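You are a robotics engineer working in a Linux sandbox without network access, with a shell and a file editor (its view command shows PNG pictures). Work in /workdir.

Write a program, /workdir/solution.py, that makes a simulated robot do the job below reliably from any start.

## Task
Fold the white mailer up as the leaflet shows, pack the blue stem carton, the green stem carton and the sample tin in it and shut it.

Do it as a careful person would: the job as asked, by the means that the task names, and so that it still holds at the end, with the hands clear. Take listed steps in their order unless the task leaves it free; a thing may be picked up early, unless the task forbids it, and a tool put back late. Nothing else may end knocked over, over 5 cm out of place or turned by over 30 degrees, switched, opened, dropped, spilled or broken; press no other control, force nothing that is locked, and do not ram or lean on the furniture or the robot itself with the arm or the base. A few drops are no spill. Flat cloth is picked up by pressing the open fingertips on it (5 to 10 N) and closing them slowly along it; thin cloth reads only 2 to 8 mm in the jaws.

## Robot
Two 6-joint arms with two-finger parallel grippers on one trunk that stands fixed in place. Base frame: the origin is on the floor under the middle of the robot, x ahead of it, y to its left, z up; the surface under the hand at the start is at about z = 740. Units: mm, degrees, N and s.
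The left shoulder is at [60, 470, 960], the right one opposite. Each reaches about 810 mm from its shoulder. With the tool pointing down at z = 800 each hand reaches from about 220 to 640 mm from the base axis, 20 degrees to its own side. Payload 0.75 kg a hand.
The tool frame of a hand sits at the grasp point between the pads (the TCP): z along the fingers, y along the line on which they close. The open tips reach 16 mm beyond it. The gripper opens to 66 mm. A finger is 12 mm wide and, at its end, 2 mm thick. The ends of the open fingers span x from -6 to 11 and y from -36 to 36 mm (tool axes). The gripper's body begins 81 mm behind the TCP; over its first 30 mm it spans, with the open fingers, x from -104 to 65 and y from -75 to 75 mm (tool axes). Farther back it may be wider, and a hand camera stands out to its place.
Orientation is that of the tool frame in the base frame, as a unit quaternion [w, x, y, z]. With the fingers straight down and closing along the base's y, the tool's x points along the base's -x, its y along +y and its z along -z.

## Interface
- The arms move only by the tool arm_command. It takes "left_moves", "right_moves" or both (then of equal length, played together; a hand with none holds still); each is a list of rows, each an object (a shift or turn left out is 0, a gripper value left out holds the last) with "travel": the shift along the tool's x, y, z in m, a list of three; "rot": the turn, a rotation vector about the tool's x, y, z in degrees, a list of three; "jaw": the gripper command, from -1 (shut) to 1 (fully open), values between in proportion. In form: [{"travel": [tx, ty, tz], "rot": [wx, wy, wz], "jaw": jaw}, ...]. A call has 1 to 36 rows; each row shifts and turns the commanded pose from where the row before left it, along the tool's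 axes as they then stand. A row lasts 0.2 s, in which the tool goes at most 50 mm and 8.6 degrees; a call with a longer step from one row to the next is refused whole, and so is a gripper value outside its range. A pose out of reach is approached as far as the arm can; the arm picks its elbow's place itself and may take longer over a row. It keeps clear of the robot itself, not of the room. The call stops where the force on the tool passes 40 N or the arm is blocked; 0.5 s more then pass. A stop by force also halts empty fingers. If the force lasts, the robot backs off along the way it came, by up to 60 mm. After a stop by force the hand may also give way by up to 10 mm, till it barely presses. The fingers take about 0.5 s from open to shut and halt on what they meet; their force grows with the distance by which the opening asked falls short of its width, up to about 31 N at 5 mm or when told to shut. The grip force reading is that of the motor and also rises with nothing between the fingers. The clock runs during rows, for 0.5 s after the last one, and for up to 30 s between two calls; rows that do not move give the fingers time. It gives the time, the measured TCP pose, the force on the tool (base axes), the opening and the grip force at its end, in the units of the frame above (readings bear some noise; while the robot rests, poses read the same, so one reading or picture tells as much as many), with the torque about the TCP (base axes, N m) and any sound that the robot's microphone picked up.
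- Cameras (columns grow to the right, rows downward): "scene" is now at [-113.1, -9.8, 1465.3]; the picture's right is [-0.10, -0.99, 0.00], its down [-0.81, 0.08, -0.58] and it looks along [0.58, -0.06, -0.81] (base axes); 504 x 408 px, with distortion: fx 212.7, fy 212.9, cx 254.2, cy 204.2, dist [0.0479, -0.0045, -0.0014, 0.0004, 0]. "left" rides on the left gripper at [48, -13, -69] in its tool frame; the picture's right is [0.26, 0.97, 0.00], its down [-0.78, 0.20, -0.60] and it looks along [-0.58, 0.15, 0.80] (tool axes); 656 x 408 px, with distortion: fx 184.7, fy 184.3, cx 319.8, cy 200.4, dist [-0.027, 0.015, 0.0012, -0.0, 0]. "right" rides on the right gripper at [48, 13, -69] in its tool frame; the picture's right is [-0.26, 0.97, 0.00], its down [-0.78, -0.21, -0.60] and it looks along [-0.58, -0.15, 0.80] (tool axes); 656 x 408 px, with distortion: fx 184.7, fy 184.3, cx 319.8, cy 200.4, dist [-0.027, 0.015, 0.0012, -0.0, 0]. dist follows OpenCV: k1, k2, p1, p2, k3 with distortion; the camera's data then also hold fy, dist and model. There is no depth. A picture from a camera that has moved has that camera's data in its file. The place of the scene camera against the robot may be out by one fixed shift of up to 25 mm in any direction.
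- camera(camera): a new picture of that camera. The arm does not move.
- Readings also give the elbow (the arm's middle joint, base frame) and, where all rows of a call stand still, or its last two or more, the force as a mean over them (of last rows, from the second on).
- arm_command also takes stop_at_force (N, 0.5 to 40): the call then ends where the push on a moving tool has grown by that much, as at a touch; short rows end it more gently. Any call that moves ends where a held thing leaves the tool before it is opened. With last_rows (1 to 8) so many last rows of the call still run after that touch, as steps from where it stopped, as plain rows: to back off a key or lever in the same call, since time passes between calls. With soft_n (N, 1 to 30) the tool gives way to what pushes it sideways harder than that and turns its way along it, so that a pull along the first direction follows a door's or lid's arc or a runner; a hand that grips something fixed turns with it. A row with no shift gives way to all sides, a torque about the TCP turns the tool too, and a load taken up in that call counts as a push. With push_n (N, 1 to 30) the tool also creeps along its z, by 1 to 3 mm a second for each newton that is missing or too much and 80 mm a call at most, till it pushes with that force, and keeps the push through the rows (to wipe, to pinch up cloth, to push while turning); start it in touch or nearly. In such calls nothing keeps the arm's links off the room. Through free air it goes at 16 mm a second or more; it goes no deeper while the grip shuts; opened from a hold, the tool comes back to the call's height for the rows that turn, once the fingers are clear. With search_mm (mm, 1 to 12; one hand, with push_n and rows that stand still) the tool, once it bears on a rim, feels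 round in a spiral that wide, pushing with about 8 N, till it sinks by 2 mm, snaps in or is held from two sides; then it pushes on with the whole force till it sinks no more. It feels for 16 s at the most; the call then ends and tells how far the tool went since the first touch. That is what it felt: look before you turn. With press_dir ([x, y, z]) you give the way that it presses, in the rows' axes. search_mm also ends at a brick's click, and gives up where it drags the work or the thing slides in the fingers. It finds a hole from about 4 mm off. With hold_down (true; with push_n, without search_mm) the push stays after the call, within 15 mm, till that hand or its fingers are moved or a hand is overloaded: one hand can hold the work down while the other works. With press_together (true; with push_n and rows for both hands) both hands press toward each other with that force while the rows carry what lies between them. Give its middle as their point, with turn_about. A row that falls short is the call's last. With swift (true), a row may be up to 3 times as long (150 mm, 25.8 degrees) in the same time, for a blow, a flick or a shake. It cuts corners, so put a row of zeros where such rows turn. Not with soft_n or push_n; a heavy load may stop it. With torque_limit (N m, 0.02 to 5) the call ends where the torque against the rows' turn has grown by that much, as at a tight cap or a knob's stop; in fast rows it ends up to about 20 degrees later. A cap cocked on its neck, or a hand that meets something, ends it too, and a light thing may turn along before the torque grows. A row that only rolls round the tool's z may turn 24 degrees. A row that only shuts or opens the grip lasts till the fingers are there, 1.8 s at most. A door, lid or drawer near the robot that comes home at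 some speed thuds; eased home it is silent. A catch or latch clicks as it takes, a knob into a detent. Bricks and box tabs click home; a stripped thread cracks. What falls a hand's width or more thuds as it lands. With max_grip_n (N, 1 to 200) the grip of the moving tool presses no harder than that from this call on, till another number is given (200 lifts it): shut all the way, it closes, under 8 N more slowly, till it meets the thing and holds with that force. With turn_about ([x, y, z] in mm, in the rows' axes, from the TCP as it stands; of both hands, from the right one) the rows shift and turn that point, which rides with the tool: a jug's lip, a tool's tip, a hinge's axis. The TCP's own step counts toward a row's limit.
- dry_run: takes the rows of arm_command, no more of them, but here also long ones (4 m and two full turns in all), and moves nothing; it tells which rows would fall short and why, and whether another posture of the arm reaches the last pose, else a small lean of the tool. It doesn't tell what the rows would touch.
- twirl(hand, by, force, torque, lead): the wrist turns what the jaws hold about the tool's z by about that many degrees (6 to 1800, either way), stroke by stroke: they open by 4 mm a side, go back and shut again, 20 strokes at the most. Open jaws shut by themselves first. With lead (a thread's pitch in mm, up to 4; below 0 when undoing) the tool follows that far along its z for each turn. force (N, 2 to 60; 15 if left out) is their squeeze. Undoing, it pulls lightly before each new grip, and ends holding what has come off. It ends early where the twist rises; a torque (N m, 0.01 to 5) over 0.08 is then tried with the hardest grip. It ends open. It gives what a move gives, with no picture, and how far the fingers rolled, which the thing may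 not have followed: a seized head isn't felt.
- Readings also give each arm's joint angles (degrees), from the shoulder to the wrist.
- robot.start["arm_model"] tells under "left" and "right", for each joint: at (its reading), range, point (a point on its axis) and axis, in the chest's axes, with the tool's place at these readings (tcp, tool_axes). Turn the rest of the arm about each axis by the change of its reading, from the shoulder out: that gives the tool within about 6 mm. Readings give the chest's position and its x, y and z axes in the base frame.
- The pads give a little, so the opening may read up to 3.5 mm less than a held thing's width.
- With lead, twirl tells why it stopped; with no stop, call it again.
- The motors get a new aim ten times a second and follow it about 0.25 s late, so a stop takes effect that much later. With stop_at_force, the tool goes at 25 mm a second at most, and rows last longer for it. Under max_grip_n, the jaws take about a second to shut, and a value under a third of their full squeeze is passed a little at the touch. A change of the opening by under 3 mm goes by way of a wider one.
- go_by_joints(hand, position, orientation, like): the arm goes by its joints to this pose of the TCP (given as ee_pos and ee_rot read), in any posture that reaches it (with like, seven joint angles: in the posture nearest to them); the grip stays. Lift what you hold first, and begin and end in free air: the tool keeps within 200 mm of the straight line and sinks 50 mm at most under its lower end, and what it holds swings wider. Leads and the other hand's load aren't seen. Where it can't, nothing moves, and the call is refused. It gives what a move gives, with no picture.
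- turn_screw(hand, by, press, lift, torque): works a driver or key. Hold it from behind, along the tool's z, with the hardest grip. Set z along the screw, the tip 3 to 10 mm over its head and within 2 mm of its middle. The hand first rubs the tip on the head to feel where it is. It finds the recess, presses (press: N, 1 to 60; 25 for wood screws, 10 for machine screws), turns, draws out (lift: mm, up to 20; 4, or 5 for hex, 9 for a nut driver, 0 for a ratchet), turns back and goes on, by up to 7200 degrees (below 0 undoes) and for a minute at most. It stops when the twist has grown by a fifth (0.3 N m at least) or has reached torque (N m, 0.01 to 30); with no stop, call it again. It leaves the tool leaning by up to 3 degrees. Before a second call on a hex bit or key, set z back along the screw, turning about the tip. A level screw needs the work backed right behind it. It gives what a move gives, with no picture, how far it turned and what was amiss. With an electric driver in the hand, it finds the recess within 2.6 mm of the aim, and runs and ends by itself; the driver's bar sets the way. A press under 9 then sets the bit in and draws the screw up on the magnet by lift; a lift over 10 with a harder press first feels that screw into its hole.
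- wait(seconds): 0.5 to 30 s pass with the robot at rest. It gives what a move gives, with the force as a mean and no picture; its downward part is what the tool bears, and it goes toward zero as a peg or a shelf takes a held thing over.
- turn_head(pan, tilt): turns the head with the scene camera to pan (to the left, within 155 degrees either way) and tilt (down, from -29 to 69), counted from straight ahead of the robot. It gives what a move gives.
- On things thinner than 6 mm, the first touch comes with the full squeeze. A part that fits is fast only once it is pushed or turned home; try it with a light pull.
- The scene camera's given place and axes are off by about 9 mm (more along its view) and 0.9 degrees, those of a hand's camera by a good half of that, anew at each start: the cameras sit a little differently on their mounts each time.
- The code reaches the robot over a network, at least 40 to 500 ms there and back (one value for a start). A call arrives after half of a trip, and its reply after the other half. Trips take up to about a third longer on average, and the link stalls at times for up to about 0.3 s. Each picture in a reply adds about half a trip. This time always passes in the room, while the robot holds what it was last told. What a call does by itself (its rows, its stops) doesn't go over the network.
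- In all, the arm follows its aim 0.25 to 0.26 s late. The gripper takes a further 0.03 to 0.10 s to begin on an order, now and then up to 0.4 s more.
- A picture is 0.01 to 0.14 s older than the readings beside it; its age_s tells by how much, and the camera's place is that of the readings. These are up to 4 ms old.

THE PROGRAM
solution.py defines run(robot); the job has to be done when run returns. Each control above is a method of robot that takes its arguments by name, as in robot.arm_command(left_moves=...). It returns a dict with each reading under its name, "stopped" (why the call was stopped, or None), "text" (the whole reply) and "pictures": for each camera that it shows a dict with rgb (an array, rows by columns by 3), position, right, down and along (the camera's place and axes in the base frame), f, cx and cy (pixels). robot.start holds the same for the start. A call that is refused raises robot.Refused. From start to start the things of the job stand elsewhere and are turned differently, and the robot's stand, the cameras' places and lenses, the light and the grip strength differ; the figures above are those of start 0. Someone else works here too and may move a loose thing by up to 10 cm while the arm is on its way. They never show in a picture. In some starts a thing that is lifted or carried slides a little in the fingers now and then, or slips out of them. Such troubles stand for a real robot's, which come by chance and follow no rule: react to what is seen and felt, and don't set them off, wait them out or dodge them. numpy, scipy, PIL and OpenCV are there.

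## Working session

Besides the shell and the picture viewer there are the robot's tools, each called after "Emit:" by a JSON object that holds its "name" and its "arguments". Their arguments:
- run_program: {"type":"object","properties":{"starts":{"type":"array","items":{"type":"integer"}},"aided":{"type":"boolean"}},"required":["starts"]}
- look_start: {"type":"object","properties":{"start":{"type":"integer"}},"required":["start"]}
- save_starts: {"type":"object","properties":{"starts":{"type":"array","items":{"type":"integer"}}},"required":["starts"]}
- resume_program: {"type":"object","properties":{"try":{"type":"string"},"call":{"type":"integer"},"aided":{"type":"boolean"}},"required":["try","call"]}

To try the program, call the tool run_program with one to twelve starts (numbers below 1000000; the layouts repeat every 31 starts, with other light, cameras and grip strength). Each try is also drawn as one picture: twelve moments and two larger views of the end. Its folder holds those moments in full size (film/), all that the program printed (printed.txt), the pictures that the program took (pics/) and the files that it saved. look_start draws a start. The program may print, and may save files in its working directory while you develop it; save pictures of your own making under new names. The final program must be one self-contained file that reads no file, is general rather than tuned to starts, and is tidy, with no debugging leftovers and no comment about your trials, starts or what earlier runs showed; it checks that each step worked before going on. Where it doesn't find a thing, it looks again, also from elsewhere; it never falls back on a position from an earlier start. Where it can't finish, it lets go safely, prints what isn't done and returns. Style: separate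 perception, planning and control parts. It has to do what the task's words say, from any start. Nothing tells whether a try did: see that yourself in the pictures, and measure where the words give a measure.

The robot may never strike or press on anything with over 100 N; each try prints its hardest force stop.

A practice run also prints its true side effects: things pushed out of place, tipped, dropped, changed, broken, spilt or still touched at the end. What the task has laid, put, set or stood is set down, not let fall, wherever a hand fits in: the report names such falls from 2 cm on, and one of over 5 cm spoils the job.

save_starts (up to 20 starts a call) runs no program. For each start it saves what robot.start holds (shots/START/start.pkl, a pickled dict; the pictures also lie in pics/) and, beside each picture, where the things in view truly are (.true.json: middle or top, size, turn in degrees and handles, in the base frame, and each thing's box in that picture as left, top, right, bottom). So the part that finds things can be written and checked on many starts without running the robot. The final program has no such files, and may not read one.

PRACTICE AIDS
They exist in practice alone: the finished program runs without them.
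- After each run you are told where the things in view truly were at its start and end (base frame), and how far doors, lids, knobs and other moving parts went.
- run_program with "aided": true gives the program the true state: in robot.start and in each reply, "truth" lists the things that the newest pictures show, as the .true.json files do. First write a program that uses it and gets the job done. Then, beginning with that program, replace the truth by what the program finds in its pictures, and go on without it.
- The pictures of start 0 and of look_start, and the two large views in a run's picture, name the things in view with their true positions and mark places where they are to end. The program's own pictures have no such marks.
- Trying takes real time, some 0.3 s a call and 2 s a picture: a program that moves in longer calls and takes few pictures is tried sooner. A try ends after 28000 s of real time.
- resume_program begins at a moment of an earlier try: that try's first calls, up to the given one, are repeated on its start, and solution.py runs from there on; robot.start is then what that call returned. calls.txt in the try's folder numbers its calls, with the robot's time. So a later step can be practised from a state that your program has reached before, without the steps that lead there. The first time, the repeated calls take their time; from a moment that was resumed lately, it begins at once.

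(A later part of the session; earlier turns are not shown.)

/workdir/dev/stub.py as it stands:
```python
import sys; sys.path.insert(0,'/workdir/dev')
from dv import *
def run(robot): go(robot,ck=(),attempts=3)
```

Emit:
{"name": "run_program", "arguments": {"starts": [162,163,164,165,166,167,168,169], "aided": true}}

```text
start 162: the program ran to its end; ended at 0 s after 0 calls; force stops 0; side effects: none; picture: runs/084_start162/film.png
truly, at the start (base frame, mm): white mailer middle [378.0, -164.0, 741.0], turned -84.0 degrees; blue stem carton middle [390.0, 145.0, 749.0], turned 8.0 degrees; white mailer inside top [382.0, -164.0, 743.0], turned -84.0 degrees; green stem carton middle [300.0, -434.0, 749.0], turned 37.0 degrees; sample tin middle [612.0, -297.0, 748.0], turned -123.0 degrees; white mailer right wall top middle [396.0, -318.0, 741.0], turned to 0.0 degrees (shut 90.0, open 0.0); white mailer right inner wall middle [399.0, -352.0, 741.0], turned to 0.0 degrees (shut 90.0, open 0.0); white mailer right outer wall middle [392.0, -283.0, 741.0], turned to -0.0 degrees (shut 90.0, open 0.0); white mailer right front ear middle [307.0, -282.0, 741.0], turned to -0.0 degrees (shut 90.0, open 0.0); white mailer left front ear middle [283.0, -65.0, 741.0], turned to -0.0 degrees (shut 90.0, open 0.0); white mailer left inner wall middle [357.0, 24.0, 741.0], turned to 0.0 degrees (shut 90.0, open 0.0); white mailer left wall top middle [361.0, -10.0, 741.0], turned to 0.0 degrees (shut 90.0, open 0.0); white mailer left outer wall middle [365.0, -45.0, 741.0], turned to -0.0 degrees (shut 90.0, open 0.0); white mailer right back ear middle [474.0, -263.0, 741.0], turned to 0.0 degrees (shut 90.0, open 0.0); white mailer front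 wall middle [294.0, -174.0, 741.0], turned to 0.0 degrees (shut 90.0, open 0.0); white mailer left back ear middle [450.0, -47.0, 741.0], turned to 0.0 degrees (shut 90.0, open 0.0)
truly, at the end (base frame, mm): white mailer middle [378.0, -164.0, 741.0], turned -84.0 degrees; blue stem carton middle [390.0, 145.0, 749.0], turned 8.0 degrees; white mailer inside top [382.0, -164.0, 743.0], turned -84.0 degrees; green stem carton middle [300.0, -434.0, 749.0], turned 37.0 degrees; sample tin middle [612.0, -297.0, 748.0], turned -123.0 degrees; white mailer right wall top middle [396.0, -318.0, 741.0], turned to 0.0 degrees (shut 90.0, open 0.0); white mailer right inner wall middle [399.0, -352.0, 741.0], turned to 0.0 degrees (shut 90.0, open 0.0); white mailer right outer wall middle [392.0, -283.0, 741.0], turned to -0.0 degrees (shut 90.0, open 0.0); white mailer right front ear middle [307.0, -282.0, 741.0], turned to -0.0 degrees (shut 90.0, open 0.0); white mailer left front ear middle [283.0, -65.0, 741.0], turned to -0.0 degrees (shut 90.0, open 0.0); white mailer left inner wall middle [357.0, 24.0, 741.0], turned to 0.0 degrees (shut 90.0, open 0.0); white mailer left wall top middle [361.0, -10.0, 741.0], turned to 0.0 degrees (shut 90.0, open 0.0); white mailer left outer wall middle [365.0, -45.0, 741.0], turned to -0.0 degrees (shut 90.0, open 0.0); white mailer right back ear middle [474.0, -263.0, 741.0], turned to 0.0 degrees (shut 90.0, open 0.0); white mailer front wall middle [294.0, -174.0, 741.0], turned to 0.0 degrees (shut 90.0, open 0.0); white mailer left back ear middle [450.0, -47.0, 741.0], turned to 0.0 degrees (shut 90.0, open 0.0)
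truly, parts that move: white mailer right wall top turns from 90 (shut) to 0 (open) degrees: 0 at the start, 0 to 0 on the way, 0 at the end; white mailer right inner wall turns from 90 (shut) to 0 (open) degrees: 0 at the start, 0 to 0 on the way, 0 at the end; white mailer right outer wall turns from 90 (shut) to 0 (open) degrees: -0 at the start, -0 to -0 on the way, -0 at the end; white mailer right front ear turns from 90 (shut) to 0 (open) degrees: -0 at the start, -0 to -0 on the way, -0 at the end; white mailer left front ear turns from 90 (shut) to 0 (open) degrees: -0 at the start, -0 to -0 on the way, -0 at the end; white mailer left inner wall turns from 90 (shut) to 0 (open) degrees: 0 at the start, 0 to 0 on the way, 0 at the end; white mailer left wall top turns from 90 (shut) to 0 (open) degrees: 0 at the start, 0 to 0 on the way, 0 at the end; white mailer left outer wall turns from 90 (shut) to 0 (open) degrees: -0 at the start, -0 to -0 on the way, -0 at the end

start 163: the program ran to its end; ended at 0 s after 0 calls; force stops 0; side effects: none; picture: runs/084_start163/film.png
truly, at the start (base frame, mm): white mailer middle [340.0, -95.0, 741.0], turned -98.0 degrees; blue stem carton middle [369.0, 170.0, 749.0], turned 7.0 degrees; white mailer inside top [344.0, -95.0, 743.0], turned -98.0 degrees; green stem carton middle [343.0, -398.0, 749.0], turned 9.0 degrees; sample tin middle [441.0, -378.0, 748.0], turned -60.0 degrees; white mailer left front ear middle [272.0, 25.0, 741.0], turned to -0.0 degrees (shut 90.0, open 0.0); white mailer left outer wall middle [357.0, 24.0, 741.0], turned to -0.0 degrees (shut 90.0, open 0.0); white mailer front wall middle [255.0, -82.0, 741.0], turned to 0.0 degrees (shut 90.0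, open 0.0); white mailer left wall top middle [362.0, 59.0, 741.0], turned to 0.0 degrees (shut 90.0, open 0.0); white mailer left inner wall middle [367.0, 93.0, 741.0], turned to 0.0 degrees (shut 90.0, open 0.0); white mailer left back ear middle [438.0, 1.0, 741.0], turned to 0.0 degrees (shut 90.0, open 0.0); white mailer back wall middle [425.0, -107.0, 741.0], turned to -0.0 degrees (shut 90.0, open 0.0); white mailer right front ear middle [241.0, -190.0, 741.0], turned to -0.0 degrees (shut 90.0, open 0.0); white mailer right inner wall middle [313.0, -282.0, 741.0], turned to 0.0 degrees (shut 90.0, open 0.0); white mailer right outer wall middle [323.0, -213.0, 741.0], turned to -0.0 degrees (shut 90.0, open 0.0); white mailer right wall top middle [318.0, -248.0, 741.0], turned to 0.0 degrees (shut 90.0, open 0.0)
truly, at the end (base frame, mm): white mailer middle [340.0, -95.0, 741.0], turned -98.0 degrees; blue stem carton middle [369.0, 170.0, 749.0], turned 7.0 degrees; white mailer inside top [344.0, -95.0, 743.0], turned -98.0 degrees; green stem carton middle [343.0, -398.0, 749.0], turned 9.0 degrees; sample tin middle [441.0, -378.0, 748.0], turned -60.0 degrees; white mailer left front ear middle [272.0, 25.0, 741.0], turned to -0.0 degrees (shut 90.0, open 0.0); white mailer left outer wall middle [357.0, 24.0, 741.0], turned to -0.0 degrees (shut 90.0, open 0.0); white mailer front wall middle [255.0, -82.0, 741.0], turned to 0.0 degrees (shut 90.0, open 0.0); white mailer left wall top middle [362.0, 59.0, 741.0], turned to 0.0 degrees (shut 90.0, open 0.0); white mailer left inner wall middle [367.0, 93.0, 741.0], turned to 0.0 degrees (shut 90.0, open 0.0); white mailer left back ear middle [438.0, 1.0, 741.0], turned to 0.0 degrees (shut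 90.0, open 0.0); white mailer back wall middle [425.0, -107.0, 741.0], turned to -0.0 degrees (shut 90.0, open 0.0); white mailer right front ear middle [241.0, -190.0, 741.0], turned to -0.0 degrees (shut 90.0, open 0.0); white mailer right inner wall middle [313.0, -282.0, 741.0], turned to 0.0 degrees (shut 90.0, open 0.0); white mailer right outer wall middle [323.0, -213.0, 741.0], turned to -0.0 degrees (shut 90.0, open 0.0); white mailer right wall top middle [318.0, -248.0, 741.0], turned to 0.0 degrees (shut 90.0, open 0.0)
truly, parts that move: white mailer left front ear turns from 90 (shut) to 0 (open) degrees: -0 at the start, -0 to -0 on the way, -0 at the end; white mailer left outer wall turns from 90 (shut) to 0 (open) degrees: -0 at the start, -0 to -0 on the way, -0 at the end; white mailer front wall turns from 90 (shut) to 0 (open) degrees: 0 at the start, 0 to 0 on the way, 0 at the end; white mailer left wall top turns from 90 (shut) to 0 (open) degrees: 0 at the start, 0 to 0 on the way, 0 at the end; white mailer left inner wall turns from 90 (shut) to 0 (open) degrees: 0 at the start, 0 to 0 on the way, 0 at the end; white mailer left back ear turns from 90 (shut) to 0 (open) degrees: 0 at the start, 0 to 0 on the way, 0 at the end; white mailer back wall turns from 90 (shut) to 0 (open) degrees: -0 at the start, -0 to -0 on the way, -0 at the end; white mailer right front ear turns from 90 (shut) to 0 (open) degrees: -0 at the start, -0 to -0 on the way, -0 at the end

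start 164: the program ran to its end; ended at 0 s after 0 calls; force stops 0; side effects: none; picture: runs/084_start164/film.png
truly, at the start (base frame, mm): white mailer middle [381.0, -150.0, 741.0], turned -86.0 degrees; blue stem carton middle [468.0, 126.0, 749.0], turned -10.0 degrees; white mailer inside top [385.0, -150.0, 743.0], turned -86.0 degrees; green stem carton middle [358.0, -437.0, 749.0], turned 27.0 degrees; sample tin middle [473.0, -394.0, 748.0], turned -112.0 degrees; white mailer left front ear middle [290.0, -48.0, 741.0], turned to -0.0 degrees (shut 90.0, open 0.0); white mailer left outer wall middle [373.0, -30.0, 741.0], turned to -0.0 degrees (shut 90.0, open 0.0); white mailer left wall top middle [370.0, 5.0, 741.0], turned to 0.0 degrees (shut 90.0, open 0.0); white mailer left inner wall middle [367.0, 39.0, 741.0], turned to 0.0 degrees (shut 90.0, open 0.0); white mailer front wall middle [296.0, -156.0, 741.0], turned to 0.0 degrees (shut 90.0, open 0.0); white mailer left back ear middle [457.0, -35.0, 741.0], turned to 0.0 degrees (shut 90.0, open 0.0); white mailer back wall middle [467.0, -144.0, 741.0], turned to -0.0 degrees (shut 90.0, open 0.0); white mailer right inner wall middle [395.0, -338.0, 741.0], turned to 0.0 degrees (shut 90.0, open 0.0); white mailer right front ear middle [306.0, -265.0, 741.0], turned to -0.0 degrees (shut 90.0, open 0.0); white mailer right wall top middle [393.0, -304.0, 741.0], turned to 0.0 degrees (shut 90.0, open 0.0); white mailer right outer wall middle [390.0, -270.0, 741.0], turned to -0.0 degrees (shut 90.0, open 0.0)
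truly, at the end (base frame, mm): white mailer middle [381.0, -150.0, 741.0], turned -86.0 degrees; blue stem carton middle [468.0, 126.0, 749.0], turned -10.0 degrees; white mailer inside top [385.0, -150.0, 743.0], turned -86.0 degrees; green stem carton middle [358.0, -437.0, 749.0], turned 27.0 degrees; sample tin middle [473.0, -394.0, 748.0], turned -112.0 degrees; white mailer left front ear middle [290.0, -48.0, 741.0], turned to -0.0 degrees (shut 90.0, open 0.0); white mailer left outer wall middle [373.0, -30.0, 741.0], turned to -0.0 degrees (shut 90.0, open 0.0); white mailer left wall top middle [370.0, 5.0, 741.0], turned to 0.0 degrees (shut 90.0, open 0.0); white mailer left inner wall middle [367.0, 39.0, 741.0], turned to 0.0 degrees (shut 90.0, open 0.0); white mailer front wall middle [296.0, -156.0, 741.0], turned to 0.0 degrees (shut 90.0, open 0.0); white mailer left back ear middle [457.0, -35.0, 741.0], turned to 0.0 degrees (shut 90.0, open 0.0); white mailer back wall middle [467.0, -144.0, 741.0], turned to -0.0 degrees (shut 90.0, open 0.0); white mailer right inner wall middle [395.0, -338.0, 741.0], turned to 0.0 degrees (shut 90.0, open 0.0); white mailer right front ear middle [306.0, -265.0, 741.0], turned to -0.0 degrees (shut 90.0, open 0.0); white mailer right wall top middle [393.0, -304.0, 741.0], turned to 0.0 degrees (shut 90.0, open 0.0); white mailer right outer wall middle [390.0, -270.0, 741.0], turned to -0.0 degrees (shut 90.0, open 0.0)
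truly, parts that move: white mailer left front ear turns from 90 (shut) to 0 (open) degrees: -0 at the start, -0 to -0 on the way, -0 at the end; white mailer left outer wall turns from 90 (shut) to 0 (open) degrees: -0 at the start, -0 to -0 on the way, -0 at the end; white mailer left wall top turns from 90 (shut) to 0 (open) degrees: 0 at the start, 0 to 0 on the way, 0 at the end; white mailer left inner wall turns from 90 (shut) to 0 (open) degrees: 0 at the start, 0 to 0 on the way, 0 at the end; white mailer front wall turns from 90 (shut) to 0 (open) degrees: 0 at the start, 0 to 0 on the way, 0 at the end; white mailer left back ear turns from 90 (shut) to 0 (open) degrees: 0 at the start, 0 to 0 on the way, 0 at the end; white mailer back wall turns from 90 (shut) to 0 (open) degrees: -0 at the start, -0 to -0 on the way, -0 at the end; white mailer right inner wall turns from 90 (shut) to 0 (open) degrees: 0 at the start, 0 to 0 on the way, 0 at the end

start 165: the program ran to its end; ended at 0 s after 0 calls; force stops 0; side effects: none; picture: runs/084_start165/film.png
truly, at the start (base frame, mm): white mailer middle [339.0, -121.0, 741.0], turned -123.0 degrees; blue stem carton middle [314.0, 95.0, 749.0], turned -14.0 degrees; white mailer inside top [342.0, -124.0, 743.0], turned -123.0 degrees; green stem carton middle [381.0, -454.0, 749.0], turned -7.0 degrees; sample tin middle [359.0, -377.0, 748.0], turned -71.0 degrees; white mailer left front ear middle [328.0, 16.0, 741.0], turned to -0.0 degrees (shut 90.0, open 0.0); white mailer front wall middle [268.0, -75.0, 741.0], turned to 0.0 degrees (shut 90.0, open 0.0); white mailer left outer wall middle [405.0, -21.0, 741.0], turned to -0.0 degrees (shut 90.0, open 0.0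); white mailer left wall top middle [424.0, 8.0, 741.0], turned to 0.0 degrees (shut 90.0, open 0.0); white mailer left inner wall middle [442.0, 37.0, 741.0], turned to 0.0 degrees (shut 90.0, open 0.0); white mailer right front ear middle [209.0, -166.0, 741.0], turned to -0.0 degrees (shut 90.0, open 0.0); white mailer right back ear middle [350.0, -258.0, 741.0], turned to 0.0 degrees (shut 90.0, open 0.0); white mailer right inner wall middle [236.0, -280.0, 741.0], turned to 0.0 degrees (shut 90.0, open 0.0); white mailer left back ear middle [469.0, -76.0, 741.0], turned to 0.0 degrees (shut 90.0, open 0.0); white mailer right lid wing middle [426.0, -298.0, 741.0], turned to 0.0 degrees (shut 90.0, open 0.0); white mailer back wall middle [411.0, -168.0, 741.0], turned to -0.0 degrees (shut 90.0, open 0.0)
truly, at the end (base frame, mm): white mailer middle [339.0, -121.0, 741.0], turned -123.0 degrees; blue stem carton middle [314.0, 95.0, 749.0], turned -14.0 degrees; white mailer inside top [342.0, -124.0, 743.0], turned -123.0 degrees; green stem carton middle [381.0, -454.0, 749.0], turned -7.0 degrees; sample tin middle [359.0, -377.0, 748.0], turned -71.0 degrees; white mailer left front ear middle [328.0, 16.0, 741.0], turned to -0.0 degrees (shut 90.0, open 0.0); white mailer front wall middle [268.0, -75.0, 741.0], turned to 0.0 degrees (shut 90.0, open 0.0); white mailer left outer wall middle [405.0, -21.0, 741.0], turned to -0.0 degrees (shut 90.0, open 0.0); white mailer left wall top middle [424.0, 8.0, 741.0], turned to 0.0 degrees (shut 90.0, open 0.0); white mailer left inner wall middle [442.0, 37.0, 741.0], turned to 0.0 degrees (shut 90.0, open 0.0); white mailer right front ear middle [209.0, -166.0, 741.0], turned to -0.0 degrees (shut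 90.0, open 0.0); white mailer right back ear middle [350.0, -258.0, 741.0], turned to 0.0 degrees (shut 90.0, open 0.0); white mailer right inner wall middle [236.0, -280.0, 741.0], turned to 0.0 degrees (shut 90.0, open 0.0); white mailer left back ear middle [469.0, -76.0, 741.0], turned to 0.0 degrees (shut 90.0, open 0.0); white mailer right lid wing middle [426.0, -298.0, 741.0], turned to 0.0 degrees (shut 90.0, open 0.0); white mailer back wall middle [411.0, -168.0, 741.0], turned to -0.0 degrees (shut 90.0, open 0.0)
truly, parts that move: white mailer left front ear turns from 90 (shut) to 0 (open) degrees: -0 at the start, -0 to -0 on the way, -0 at the end; white mailer front wall turns from 90 (shut) to 0 (open) degrees: 0 at the start, 0 to 0 on the way, 0 at the end; white mailer left outer wall turns from 90 (shut) to 0 (open) degrees: -0 at the start, -0 to -0 on the way, -0 at the end; white mailer left wall top turns from 90 (shut) to 0 (open) degrees: 0 at the start, 0 to 0 on the way, 0 at the end; white mailer left inner wall turns from 90 (shut) to 0 (open) degrees: 0 at the start, 0 to 0 on the way, 0 at the end; white mailer right front ear turns from 90 (shut) to 0 (open) degrees: -0 at the start, -0 to -0 on the way, -0 at the end; white mailer right back ear turns from 90 (shut) to 0 (open) degrees: 0 at the start, 0 to 0 on the way, 0 at the end; white mailer right inner wall turns from 90 (shut) to 0 (open) degrees: 0 at the start, 0 to 0 on the way, 0 at the end

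start 166: the program ran to its end; ended at 0 s after 0 calls; force stops 0; side effects: none; picture: runs/084_start166/film.png
truly, at the start (base frame, mm): white mailer middle [334.0, -135.0, 741.0], turned -99.0 degrees; blue stem carton middle [322.0, 172.0, 749.0], turned -1.0 degrees; white mailer inside top [338.0, -135.0, 743.0], turned -99.0 degrees; green stem carton middle [437.0, -445.0, 749.0], turned -12.0 degrees; sample tin middle [471.0, -348.0, 748.0], turned -68.0 degrees; white mailer left front ear middle [267.0, -14.0, 741.0], turned to -0.0 degrees (shut 90.0, open 0.0); white mailer left outer wall middle [352.0, -16.0, 741.0], turned to -0.0 degrees (shut 90.0, open 0.0); white mailer left wall top middle [357.0, 18.0, 741.0], turned to 0.0 degrees (shut 90.0, open 0.0); white mailer left inner wall middle [363.0, 52.0, 741.0], turned to 0.0 degrees (shut 90.0, open 0.0); white mailer front wall middle [249.0, -121.0, 741.0], turned to 0.0 degrees (shut 90.0, open 0.0); white mailer left back ear middle [433.0, -40.0, 741.0], turned to 0.0 degrees (shut 90.0, open 0.0); white mailer back wall middle [418.0, -148.0, 741.0], turned to -0.0 degrees (shut 90.0, open 0.0); white mailer right front ear middle [234.0, -229.0, 741.0], turned to -0.0 degrees (shut 90.0, open 0.0); white mailer left lid wing middle [517.0, -62.0, 741.0], turned to 0.0 degrees (shut 90.0, open 0.0); white mailer right inner wall middle [304.0, -321.0, 741.0], turned to 0.0 degrees (shut 90.0, open 0.0); white mailer right outer wall middle [315.0, -253.0, 741.0], turned to -0.0 degrees (shut 90.0, open 0.0)
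truly, at the end (base frame, mm): white mailer middle [334.0, -135.0, 741.0], turned -99.0 degrees; blue stem carton middle [322.0, 172.0, 749.0], turned -1.0 degrees; white mailer inside top [338.0, -135.0, 743.0], turned -99.0 degrees; green stem carton middle [437.0, -445.0, 749.0], turned -12.0 degrees; sample tin middle [471.0, -348.0, 748.0], turned -68.0 degrees; white mailer left front ear middle [267.0, -14.0, 741.0], turned to -0.0 degrees (shut 90.0, open 0.0); white mailer left outer wall middle [352.0, -16.0, 741.0], turned to -0.0 degrees (shut 90.0, open 0.0); white mailer left wall top middle [357.0, 18.0, 741.0], turned to 0.0 degrees (shut 90.0, open 0.0); white mailer left inner wall middle [363.0, 52.0, 741.0], turned to 0.0 degrees (shut 90.0, open 0.0); white mailer front wall middle [249.0, -121.0, 741.0], turned to 0.0 degrees (shut 90.0, open 0.0); white mailer left back ear middle [433.0, -40.0, 741.0], turned to 0.0 degrees (shut 90.0, open 0.0); white mailer back wall middle [418.0, -148.0, 741.0], turned to -0.0 degrees (shut 90.0, open 0.0); white mailer right front ear middle [234.0, -229.0, 741.0], turned to -0.0 degrees (shut 90.0, open 0.0); white mailer left lid wing middle [517.0, -62.0, 741.0], turned to 0.0 degrees (shut 90.0, open 0.0); white mailer right inner wall middle [304.0, -321.0, 741.0], turned to 0.0 degrees (shut 90.0, open 0.0); white mailer right outer wall middle [315.0, -253.0, 741.0], turned to -0.0 degrees (shut 90.0, open 0.0)
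truly, parts that move: white mailer left front ear turns from 90 (shut) to 0 (open) degrees: -0 at the start, -0 to -0 on the way, -0 at the end; white mailer left outer wall turns from 90 (shut) to 0 (open) degrees: -0 at the start, -0 to -0 on the way, -0 at the end; white mailer left wall top turns from 90 (shut) to 0 (open) degrees: 0 at the start, 0 to 0 on the way, 0 at the end; white mailer left inner wall turns from 90 (shut) to 0 (open) degrees: 0 at the start, 0 to 0 on the way, 0 at the end; white mailer front wall turns from 90 (shut) to 0 (open) degrees: 0 at the start, 0 to 0 on the way, 0 at the end; white mailer left back ear turns from 90 (shut) to 0 (open) degrees: 0 at the start, 0 to 0 on the way, 0 at the end; white mailer back wall turns from 90 (shut) to 0 (open) degrees: -0 at the start, -0 to -0 on the way, -0 at the end; white mailer right front ear turns from 90 (shut) to 0 (open) degrees: -0 at the start, -0 to -0 on the way, -0 at the end

start 167: the program ran to its end; ended at 0 s after 0 calls; force stops 0; side effects: none; picture: runs/084_start167/film.png
truly, at the start (base frame, mm): white mailer middle [351.0, -87.0, 741.0], turned -65.0 degrees; blue stem carton middle [393.0, 169.0, 749.0], turned -14.0 degrees; white mailer inside top [354.0, -85.0, 743.0], turned -65.0 degrees; green stem carton middle [367.0, -424.0, 749.0], turned 25.0 degrees; sample tin middle [579.0, -274.0, 748.0], turned -68.0 degrees; white mailer right front ear middle [321.0, -221.0, 741.0], turned to -0.0 degrees (shut 90.0, open 0.0); white mailer left back ear middle [380.0, 48.0, 741.0], turned to 0.0 degrees (shut 90.0, open 0.0); white mailer left outer wall middle [299.0, 22.0, 741.0], turned to -0.0 degrees (shut 90.0, open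 0.0); white mailer left wall top middle [285.0, 53.0, 741.0], turned to 0.0 degrees (shut 90.0, open 0.0); white mailer right inner wall middle [431.0, -258.0, 741.0], turned to 0.0 degrees (shut 90.0, open 0.0); white mailer left inner wall middle [270.0, 84.0, 741.0], turned to 0.0 degrees (shut 90.0, open 0.0); white mailer right wall top middle [416.0, -227.0, 741.0], turned to 0.0 degrees (shut 90.0, open 0.0); white mailer right outer wall middle [402.0, -195.0, 741.0], turned to -0.0 degrees (shut 90.0, open 0.0); white mailer left lid wing middle [461.0, 76.0, 741.0], turned to 0.0 degrees (shut 90.0, open 0.0); white mailer back wall middle [428.0, -50.0, 741.0], turned to -0.0 degrees (shut 90.0, open 0.0); white mailer left front ear middle [228.0, -24.0, 741.0], turned to -0.0 degrees (shut 90.0, open 0.0)
truly, at the end (base frame, mm): white mailer middle [351.0, -87.0, 741.0], turned -65.0 degrees; blue stem carton middle [393.0, 169.0, 749.0], turned -14.0 degrees; white mailer inside top [354.0, -85.0, 743.0], turned -65.0 degrees; green stem carton middle [367.0, -424.0, 749.0], turned 25.0 degrees; sample tin middle [579.0, -274.0, 748.0], turned -68.0 degrees; white mailer right front ear middle [321.0, -221.0, 741.0], turned to -0.0 degrees (shut 90.0, open 0.0); white mailer left back ear middle [380.0, 48.0, 741.0], turned to 0.0 degrees (shut 90.0, open 0.0); white mailer left outer wall middle [299.0, 22.0, 741.0], turned to -0.0 degrees (shut 90.0, open 0.0); white mailer left wall top middle [285.0, 53.0, 741.0], turned to 0.0 degrees (shut 90.0, open 0.0); white mailer right inner wall middle [431.0, -258.0, 741.0], turned to 0.0 degrees (shut 90.0, open 0.0); white mailer left inner wall middle [270.0, 84.0, 741.0], turned to 0.0 degrees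 (shut 90.0, open 0.0); white mailer right wall top middle [416.0, -227.0, 741.0], turned to 0.0 degrees (shut 90.0, open 0.0); white mailer right outer wall middle [402.0, -195.0, 741.0], turned to -0.0 degrees (shut 90.0, open 0.0); white mailer left lid wing middle [461.0, 76.0, 741.0], turned to 0.0 degrees (shut 90.0, open 0.0); white mailer back wall middle [428.0, -50.0, 741.0], turned to -0.0 degrees (shut 90.0, open 0.0); white mailer left front ear middle [228.0, -24.0, 741.0], turned to -0.0 degrees (shut 90.0, open 0.0)
truly, parts that move: white mailer right front ear turns from 90 (shut) to 0 (open) degrees: -0 at the start, -0 to -0 on the way, -0 at the end; white mailer left back ear turns from 90 (shut) to 0 (open) degrees: 0 at the start, 0 to 0 on the way, 0 at the end; white mailer left outer wall turns from 90 (shut) to 0 (open) degrees: -0 at the start, -0 to -0 on the way, -0 at the end; white mailer left wall top turns from 90 (shut) to 0 (open) degrees: 0 at the start, 0 to 0 on the way, 0 at the end; white mailer right inner wall turns from 90 (shut) to 0 (open) degrees: 0 at the start, 0 to 0 on the way, 0 at the end; white mailer left inner wall turns from 90 (shut) to 0 (open) degrees: 0 at the start, 0 to 0 on the way, 0 at the end; white mailer right wall top turns from 90 (shut) to 0 (open) degrees: 0 at the start, 0 to 0 on the way, 0 at the end; white mailer right outer wall turns from 90 (shut) to 0 (open) degrees: -0 at the start, -0 to -0 on the way, -0 at the end

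start 168: the program ran to its end; ended at 0 s after 0 calls; force stops 0; side effects: none; picture: runs/084_start168/film.png
truly, at the start (base frame, mm): white mailer middle [340.0, -95.0, 741.0], turned -120.0 degrees; blue stem carton middle [324.0, 166.0, 749.0], turned -5.0 degrees; white mailer inside top [343.0, -97.0, 743.0], turned -120.0 degrees; green stem carton middle [350.0, -405.0, 749.0], turned -24.0 degrees; sample tin middle [459.0, -360.0, 748.0], turned -80.0 degrees; white mailer left front ear middle [321.0, 41.0, 741.0], turned to -0.0 degrees (shut 90.0, open 0.0); white mailer left outer wall middle [400.0, 9.0, 741.0], turned to -0.0 degrees (shut 90.0, open 0.0); white mailer left wall top middle [417.0, 39.0, 741.0], turned to 0.0 degrees (shut 90.0, open 0.0); white mailer left inner wall middle [434.0, 69.0, 741.0], turned to 0.0 degrees (shut 90.0, open 0.0); white mailer front wall middle [266.0, -52.0, 741.0], turned to 0.0 degrees (shut 90.0, open 0.0); white mailer left back ear middle [467.0, -43.0, 741.0], turned to 0.0 degrees (shut 90.0, open 0.0); white mailer back wall middle [414.0, -138.0, 741.0], turned to -0.0 degrees (shut 90.0, open 0.0); white mailer left lid wing middle [537.0, -93.0, 741.0], turned to 0.0 degrees (shut 90.0, open 0.0); white mailer right front ear middle [213.0, -147.0, 741.0], turned to -0.0 degrees (shut 90.0, open 0.0); white mailer right outer wall middle [280.0, -199.0, 741.0], turned to -0.0 degrees (shut 90.0, open 0.0); white mailer lid middle [487.0, -180.0, 741.0], turned to -0.0 degrees (shut 90.0, open 0.0)
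truly, at the end (base frame, mm): white mailer middle [340.0, -95.0, 741.0], turned -120.0 degrees; blue stem carton middle [324.0, 166.0, 749.0], turned -5.0 degrees; white mailer inside top [343.0, -97.0, 743.0], turned -120.0 degrees; green stem carton middle [350.0, -405.0, 749.0], turned -24.0 degrees; sample tin middle [459.0, -360.0, 748.0], turned -80.0 degrees; white mailer left front ear middle [321.0, 41.0, 741.0], turned to -0.0 degrees (shut 90.0, open 0.0); white mailer left outer wall middle [400.0, 9.0, 741.0], turned to -0.0 degrees (shut 90.0, open 0.0); white mailer left wall top middle [417.0, 39.0, 741.0], turned to 0.0 degrees (shut 90.0, open 0.0); white mailer left inner wall middle [434.0, 69.0, 741.0], turned to 0.0 degrees (shut 90.0, open 0.0); white mailer front wall middle [266.0, -52.0, 741.0], turned to 0.0 degrees (shut 90.0, open 0.0); white mailer left back ear middle [467.0, -43.0, 741.0], turned to 0.0 degrees (shut 90.0, open 0.0); white mailer back wall middle [414.0, -138.0, 741.0], turned to -0.0 degrees (shut 90.0, open 0.0); white mailer left lid wing middle [537.0, -93.0, 741.0], turned to 0.0 degrees (shut 90.0, open 0.0); white mailer right front ear middle [213.0, -147.0, 741.0], turned to -0.0 degrees (shut 90.0, open 0.0); white mailer right outer wall middle [280.0, -199.0, 741.0], turned to -0.0 degrees (shut 90.0, open 0.0); white mailer lid middle [487.0, -180.0, 741.0], turned to -0.0 degrees (shut 90.0, open 0.0)
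truly, parts that move: white mailer left front ear turns from 90 (shut) to 0 (open) degrees: -0 at the start, -0 to -0 on the way, -0 at the end; white mailer left outer wall turns from 90 (shut) to 0 (open) degrees: -0 at the start, -0 to -0 on the way, -0 at the end; white mailer left wall top turns from 90 (shut) to 0 (open) degrees: 0 at the start, 0 to 0 on the way, 0 at the end; white mailer left inner wall turns from 90 (shut) to 0 (open) degrees: 0 at the start, 0 to 0 on the way, 0 at the end; white mailer front wall turns from 90 (shut) to 0 (open) degrees: 0 at the start, 0 to 0 on the way, 0 at the end; white mailer left back ear turns from 90 (shut) to 0 (open) degrees: 0 at the start, 0 to 0 on the way, 0 at the end; white mailer back wall turns from 90 (shut) to 0 (open) degrees: -0 at the start, -0 to -0 on the way, -0 at the end; white mailer left lid wing turns from 90 (shut) to 0 (open) degrees: 0 at the start, 0 to 0 on the way, 0 at the end

start 169: the program ran to its end; ended at 0 s after 0 calls; force stops 0; side effects: none; picture: runs/084_start169/film.png
truly, at the start (base frame, mm): white mailer middle [390.0, -103.0, 741.0], turned -97.0 degrees; blue stem carton middle [433.0, 169.0, 749.0], turned 9.0 degrees; white mailer inside top [394.0, -104.0, 743.0], turned -97.0 degrees; green stem carton middle [412.0, -459.0, 749.0], turned -29.0 degrees; sample tin middle [474.0, -348.0, 748.0], turned -98.0 degrees; white mailer left front ear middle [321.0, 16.0, 741.0], turned to -0.0 degrees (shut 90.0, open 0.0); white mailer front wall middle [305.0, -92.0, 741.0], turned to 0.0 degrees (shut 90.0, open 0.0); white mailer left outer wall middle [405.0, 16.0, 741.0], turned to -0.0 degrees (shut 90.0, open 0.0); white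 mailer left wall top middle [410.0, 50.0, 741.0], turned to 0.0 degrees (shut 90.0, open 0.0); white mailer left inner wall middle [414.0, 84.0, 741.0], turned to 0.0 degrees (shut 90.0, open 0.0); white mailer left back ear middle [487.0, -6.0, 741.0], turned to 0.0 degrees (shut 90.0, open 0.0); white mailer right front ear middle [292.0, -200.0, 741.0], turned to -0.0 degrees (shut 90.0, open 0.0); white mailer back wall middle [475.0, -114.0, 741.0], turned to -0.0 degrees (shut 90.0, open 0.0); white mailer right inner wall middle [365.0, -291.0, 741.0], turned to 0.0 degrees (shut 90.0, open 0.0); white mailer right wall top middle [370.0, -257.0, 741.0], turned to 0.0 degrees (shut 90.0, open 0.0); white mailer right outer wall middle [374.0, -222.0, 741.0], turned to -0.0 degrees (shut 90.0, open 0.0)
truly, at the end (base frame, mm): white mailer middle [390.0, -103.0, 741.0], turned -97.0 degrees; blue stem carton middle [433.0, 169.0, 749.0], turned 9.0 degrees; white mailer inside top [394.0, -104.0, 743.0], turned -97.0 degrees; green stem carton middle [412.0, -459.0, 749.0], turned -29.0 degrees; sample tin middle [474.0, -348.0, 748.0], turned -98.0 degrees; white mailer left front ear middle [321.0, 16.0, 741.0], turned to -0.0 degrees (shut 90.0, open 0.0); white mailer front wall middle [305.0, -92.0, 741.0], turned to 0.0 degrees (shut 90.0, open 0.0); white mailer left outer wall middle [405.0, 16.0, 741.0], turned to -0.0 degrees (shut 90.0, open 0.0); white mailer left wall top middle [410.0, 50.0, 741.0], turned to 0.0 degrees (shut 90.0, open 0.0); white mailer left inner wall middle [414.0, 84.0, 741.0], turned to 0.0 degrees (shut 90.0, open 0.0); white mailer left back ear middle [487.0, -6.0, 741.0], turned to 0.0 degrees (shut 90.0, open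 0.0); white mailer right front ear middle [292.0, -200.0, 741.0], turned to -0.0 degrees (shut 90.0, open 0.0); white mailer back wall middle [475.0, -114.0, 741.0], turned to -0.0 degrees (shut 90.0, open 0.0); white mailer right inner wall middle [365.0, -291.0, 741.0], turned to 0.0 degrees (shut 90.0, open 0.0); white mailer right wall top middle [370.0, -257.0, 741.0], turned to 0.0 degrees (shut 90.0, open 0.0); white mailer right outer wall middle [374.0, -222.0, 741.0], turned to -0.0 degrees (shut 90.0, open 0.0)
truly, parts that move: white mailer left front ear turns from 90 (shut) to 0 (open) degrees: -0 at the start, -0 to -0 on the way, -0 at the end; white mailer front wall turns from 90 (shut) to 0 (open) degrees: 0 at the start, 0 to 0 on the way, 0 at the end; white mailer left outer wall turns from 90 (shut) to 0 (open) degrees: -0 at the start, -0 to -0 on the way, -0 at the end; white mailer left wall top turns from 90 (shut) to 0 (open) degrees: 0 at the start, 0 to 0 on the way, 0 at the end; white mailer left inner wall turns from 90 (shut) to 0 (open) degrees: 0 at the start, 0 to 0 on the way, 0 at the end; white mailer left back ear turns from 90 (shut) to 0 (open) degrees: 0 at the start, 0 to 0 on the way, 0 at the end; white mailer right front ear turns from 90 (shut) to 0 (open) degrees: -0 at the start, -0 to -0 on the way, -0 at the end; white mailer back wall turns from 90 (shut) to 0 (open) degrees: -0 at the start, -0 to -0 on the way, -0 at the end
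```

```bash
cd /workdir && cat runs/084_start162/out.txt runs/084_start162/printed.txt; cat dev/stub.py | tail -2; tail -22 dev/dv.py | head -8 | cut -c1-200
```

```text
# 0 find the mailer t0 real0
# 0 EXC TypeError("'NoneType' object is not subscriptable") ['dv.py:76', '70_job.py:62', '70_job.py:144', '70_job.py:144']
from dv import *
def run(robot): go(robot,ck=(),attempts=3)
def slide_home_(self,l):
    if self.laid_straight: P('  RECENTRE',self.work.robot.n,{k:self.mailer[k] for k in HOME})
    _sh(self,l)
sol.Job.slide_home=slide_home_

EXTRA=False
def extra(w,hand,expect):
    """dev: also look from the high viewpoint, without using the result"""
```

```bash
cd /workdir && grep -n "def keep_home" -A40 src/70_job.py && grep -n "has_stayed" -B12 -A12 src/*.py | head -150
```

```text
142:    def keep_home(self, leeway):
143-        """Bring a mailer that has strayed back to where both hands reach all of it."""
144-        side_half_up = any(10 < self.mailer[f"{side} outer"] < 80 for side in HANDS)
145-        if self.laid_straight and not self.is_home(leeway) and not side_half_up:
146-            self.slide_home(NEAR)
147-            self.work.park()
148-
149-    # ---- front and back walls
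150-
151-    def raise_wall(self, wall):
152-        """Curl a wall's ear up, slide a finger under it to the wall, and lift the wall."""
153-        work, hands, ear, way = self.work, self.hands, f"right {wall} ear", WAY[wall]
154-        work.hold_down("left", *{"back": ((5, 5), (27, -55, 125)), "front": ((10, 6), (37, 0, 180))}[wall], force=15.5)
155-        work.brace("left")
156-        for _ in range(4):
157-            if self.mailer[ear] < 6.5 and self.mailer[wall] < 10:
158-                work.lift_edge("right", ear, 38, 8)
159-                work.withdraw("right", 70)
160-                work.look("right", expect={ear: (-1, 15, 30)})
161-        if self.mailer[ear] < 6.5 and self.mailer[wall] < 10:
162-            return
163-        mailer, y, inward = self.mailer, WEDGE_Y[wall], -self.mailer.frame[:3, 0]
164-        work.approach("right", wedging(mailer, 145, way * 88, 40), FULL_OPENING)
165-        hands.move("right", wedging(mailer, 142, way * 88, 8))
166-        hands.move("right", wedging(mailer, 141, way * 88, 1.5), pace=3)
167-        hands.settle("right", 1.5)
168-        hands.move("right", wedging(mailer, 122, way * 90, 2), pace=4)
169-        if (hands["right"].goal_pose - hands["right"].pose)[:3, 3] @ inward < 8:
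170-            hands.move("right", wedging(mailer, 100, y, 2.5), wedging(mailer, 80, y, 2.5), wedging(mailer, 73, y, 3),
171-                       pace=4, push=[0 * UP, 0 * UP, 2 * UP + 4 * inward])
172-            x = np.clip((inverse(mailer.frame) @ hands["right"].pose)[0, 3] + 14, 72, 78)
173-            angles = angles_between(15, 100)
174-            pushes = [folding_force(mailer.changed({wall: angle}), wall, wall, (x, y)) + (x - 72) * inward
175-                      for angle in angles]
176-            hands.move("right", *[prying(mailer, wall, angle, x) for angle in angles], pace=3, push=pushes)
177-            hands.rest(SETTING_TIME)
178-            hands.move("right", *[prying(mailer, wall, angle, 72) for angle in angles_between(100, 45)], pace=6)
179-        work.back_off("right", 90)
180-        work.inspect("right", {wall: (-1, 50, 75), ear: (-1, 16, 35)})
181-
182-    def crease_wall(self, wall):
src/60_workplace.py-53-        self.park(hand)
src/60_workplace.py-54-        return seen
src/60_workplace.py-55-
src/60_workplace.py-56-    def calibrate(self):
src/60_workplace.py-57-        """Learn the errors of the arms and the cameras from the flat blank."""
src/60_workplace.py-58-        for hand in HANDS:
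src/60_workplace.py-59-            self.hands.restart_at(hand, parking_pose(hand))
src/60_workplace.py-60-        for _ in range(3):
src/60_workplace.py-61-            scene, blank = self.sight_flat_blank()
src/60_workplace.py-62-            self.mailer = blank
src/60_workplace.py-63-            calibration = Calibration({hand: self.hands[hand].model for hand in HANDS}, blank)
src/60_workplace.py-64-            seen = [self.survey(hand, calibration) for hand in ("right", "left")]
src/60_workplace.py:65:            has_stayed = distance(self.sight_flat_blank()[1].frame, blank.frame) < 4
src/60_workplace.py:66:            if min(seen) >= 6 and has_stayed and calibration.solve().max() < 2:
src/60_workplace.py-67-                self.mailer, self.calibrated = calibration.mailer, True
src/60_workplace.py-68-                self.scene_step = difference(locate_camera(scene, self.mailer).cameras[0], scene.reported)
src/60_workplace.py-69-                return
src/60_workplace.py-70-        raise StepFailed("the cameras do not agree on where the mailer lies")
src/60_workplace.py-71-
src/60_workplace.py-72-    def look(self, *cameras, expect=None):
src/60_workplace.py-73-        """Update the mailer's model; `expect` gives the least, likely and greatest angle of changed creases."""
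src/60_workplace.py-74-        expect = expect or {}
src/60_workplace.py-75-        guess = self.mailer.changed({name: likely for name, (_, likely, _) in expect.items()})
src/60_workplace.py-76-        ranges = {name: (least, greatest) for name, (least, _, greatest) in expect.items()}
src/60_workplace.py-77-        views = {camera: self.view(camera) for camera in cameras}
src/60_workplace.py-78-        may_tip = ON_SIDE_WALL in self.holds.values()
```

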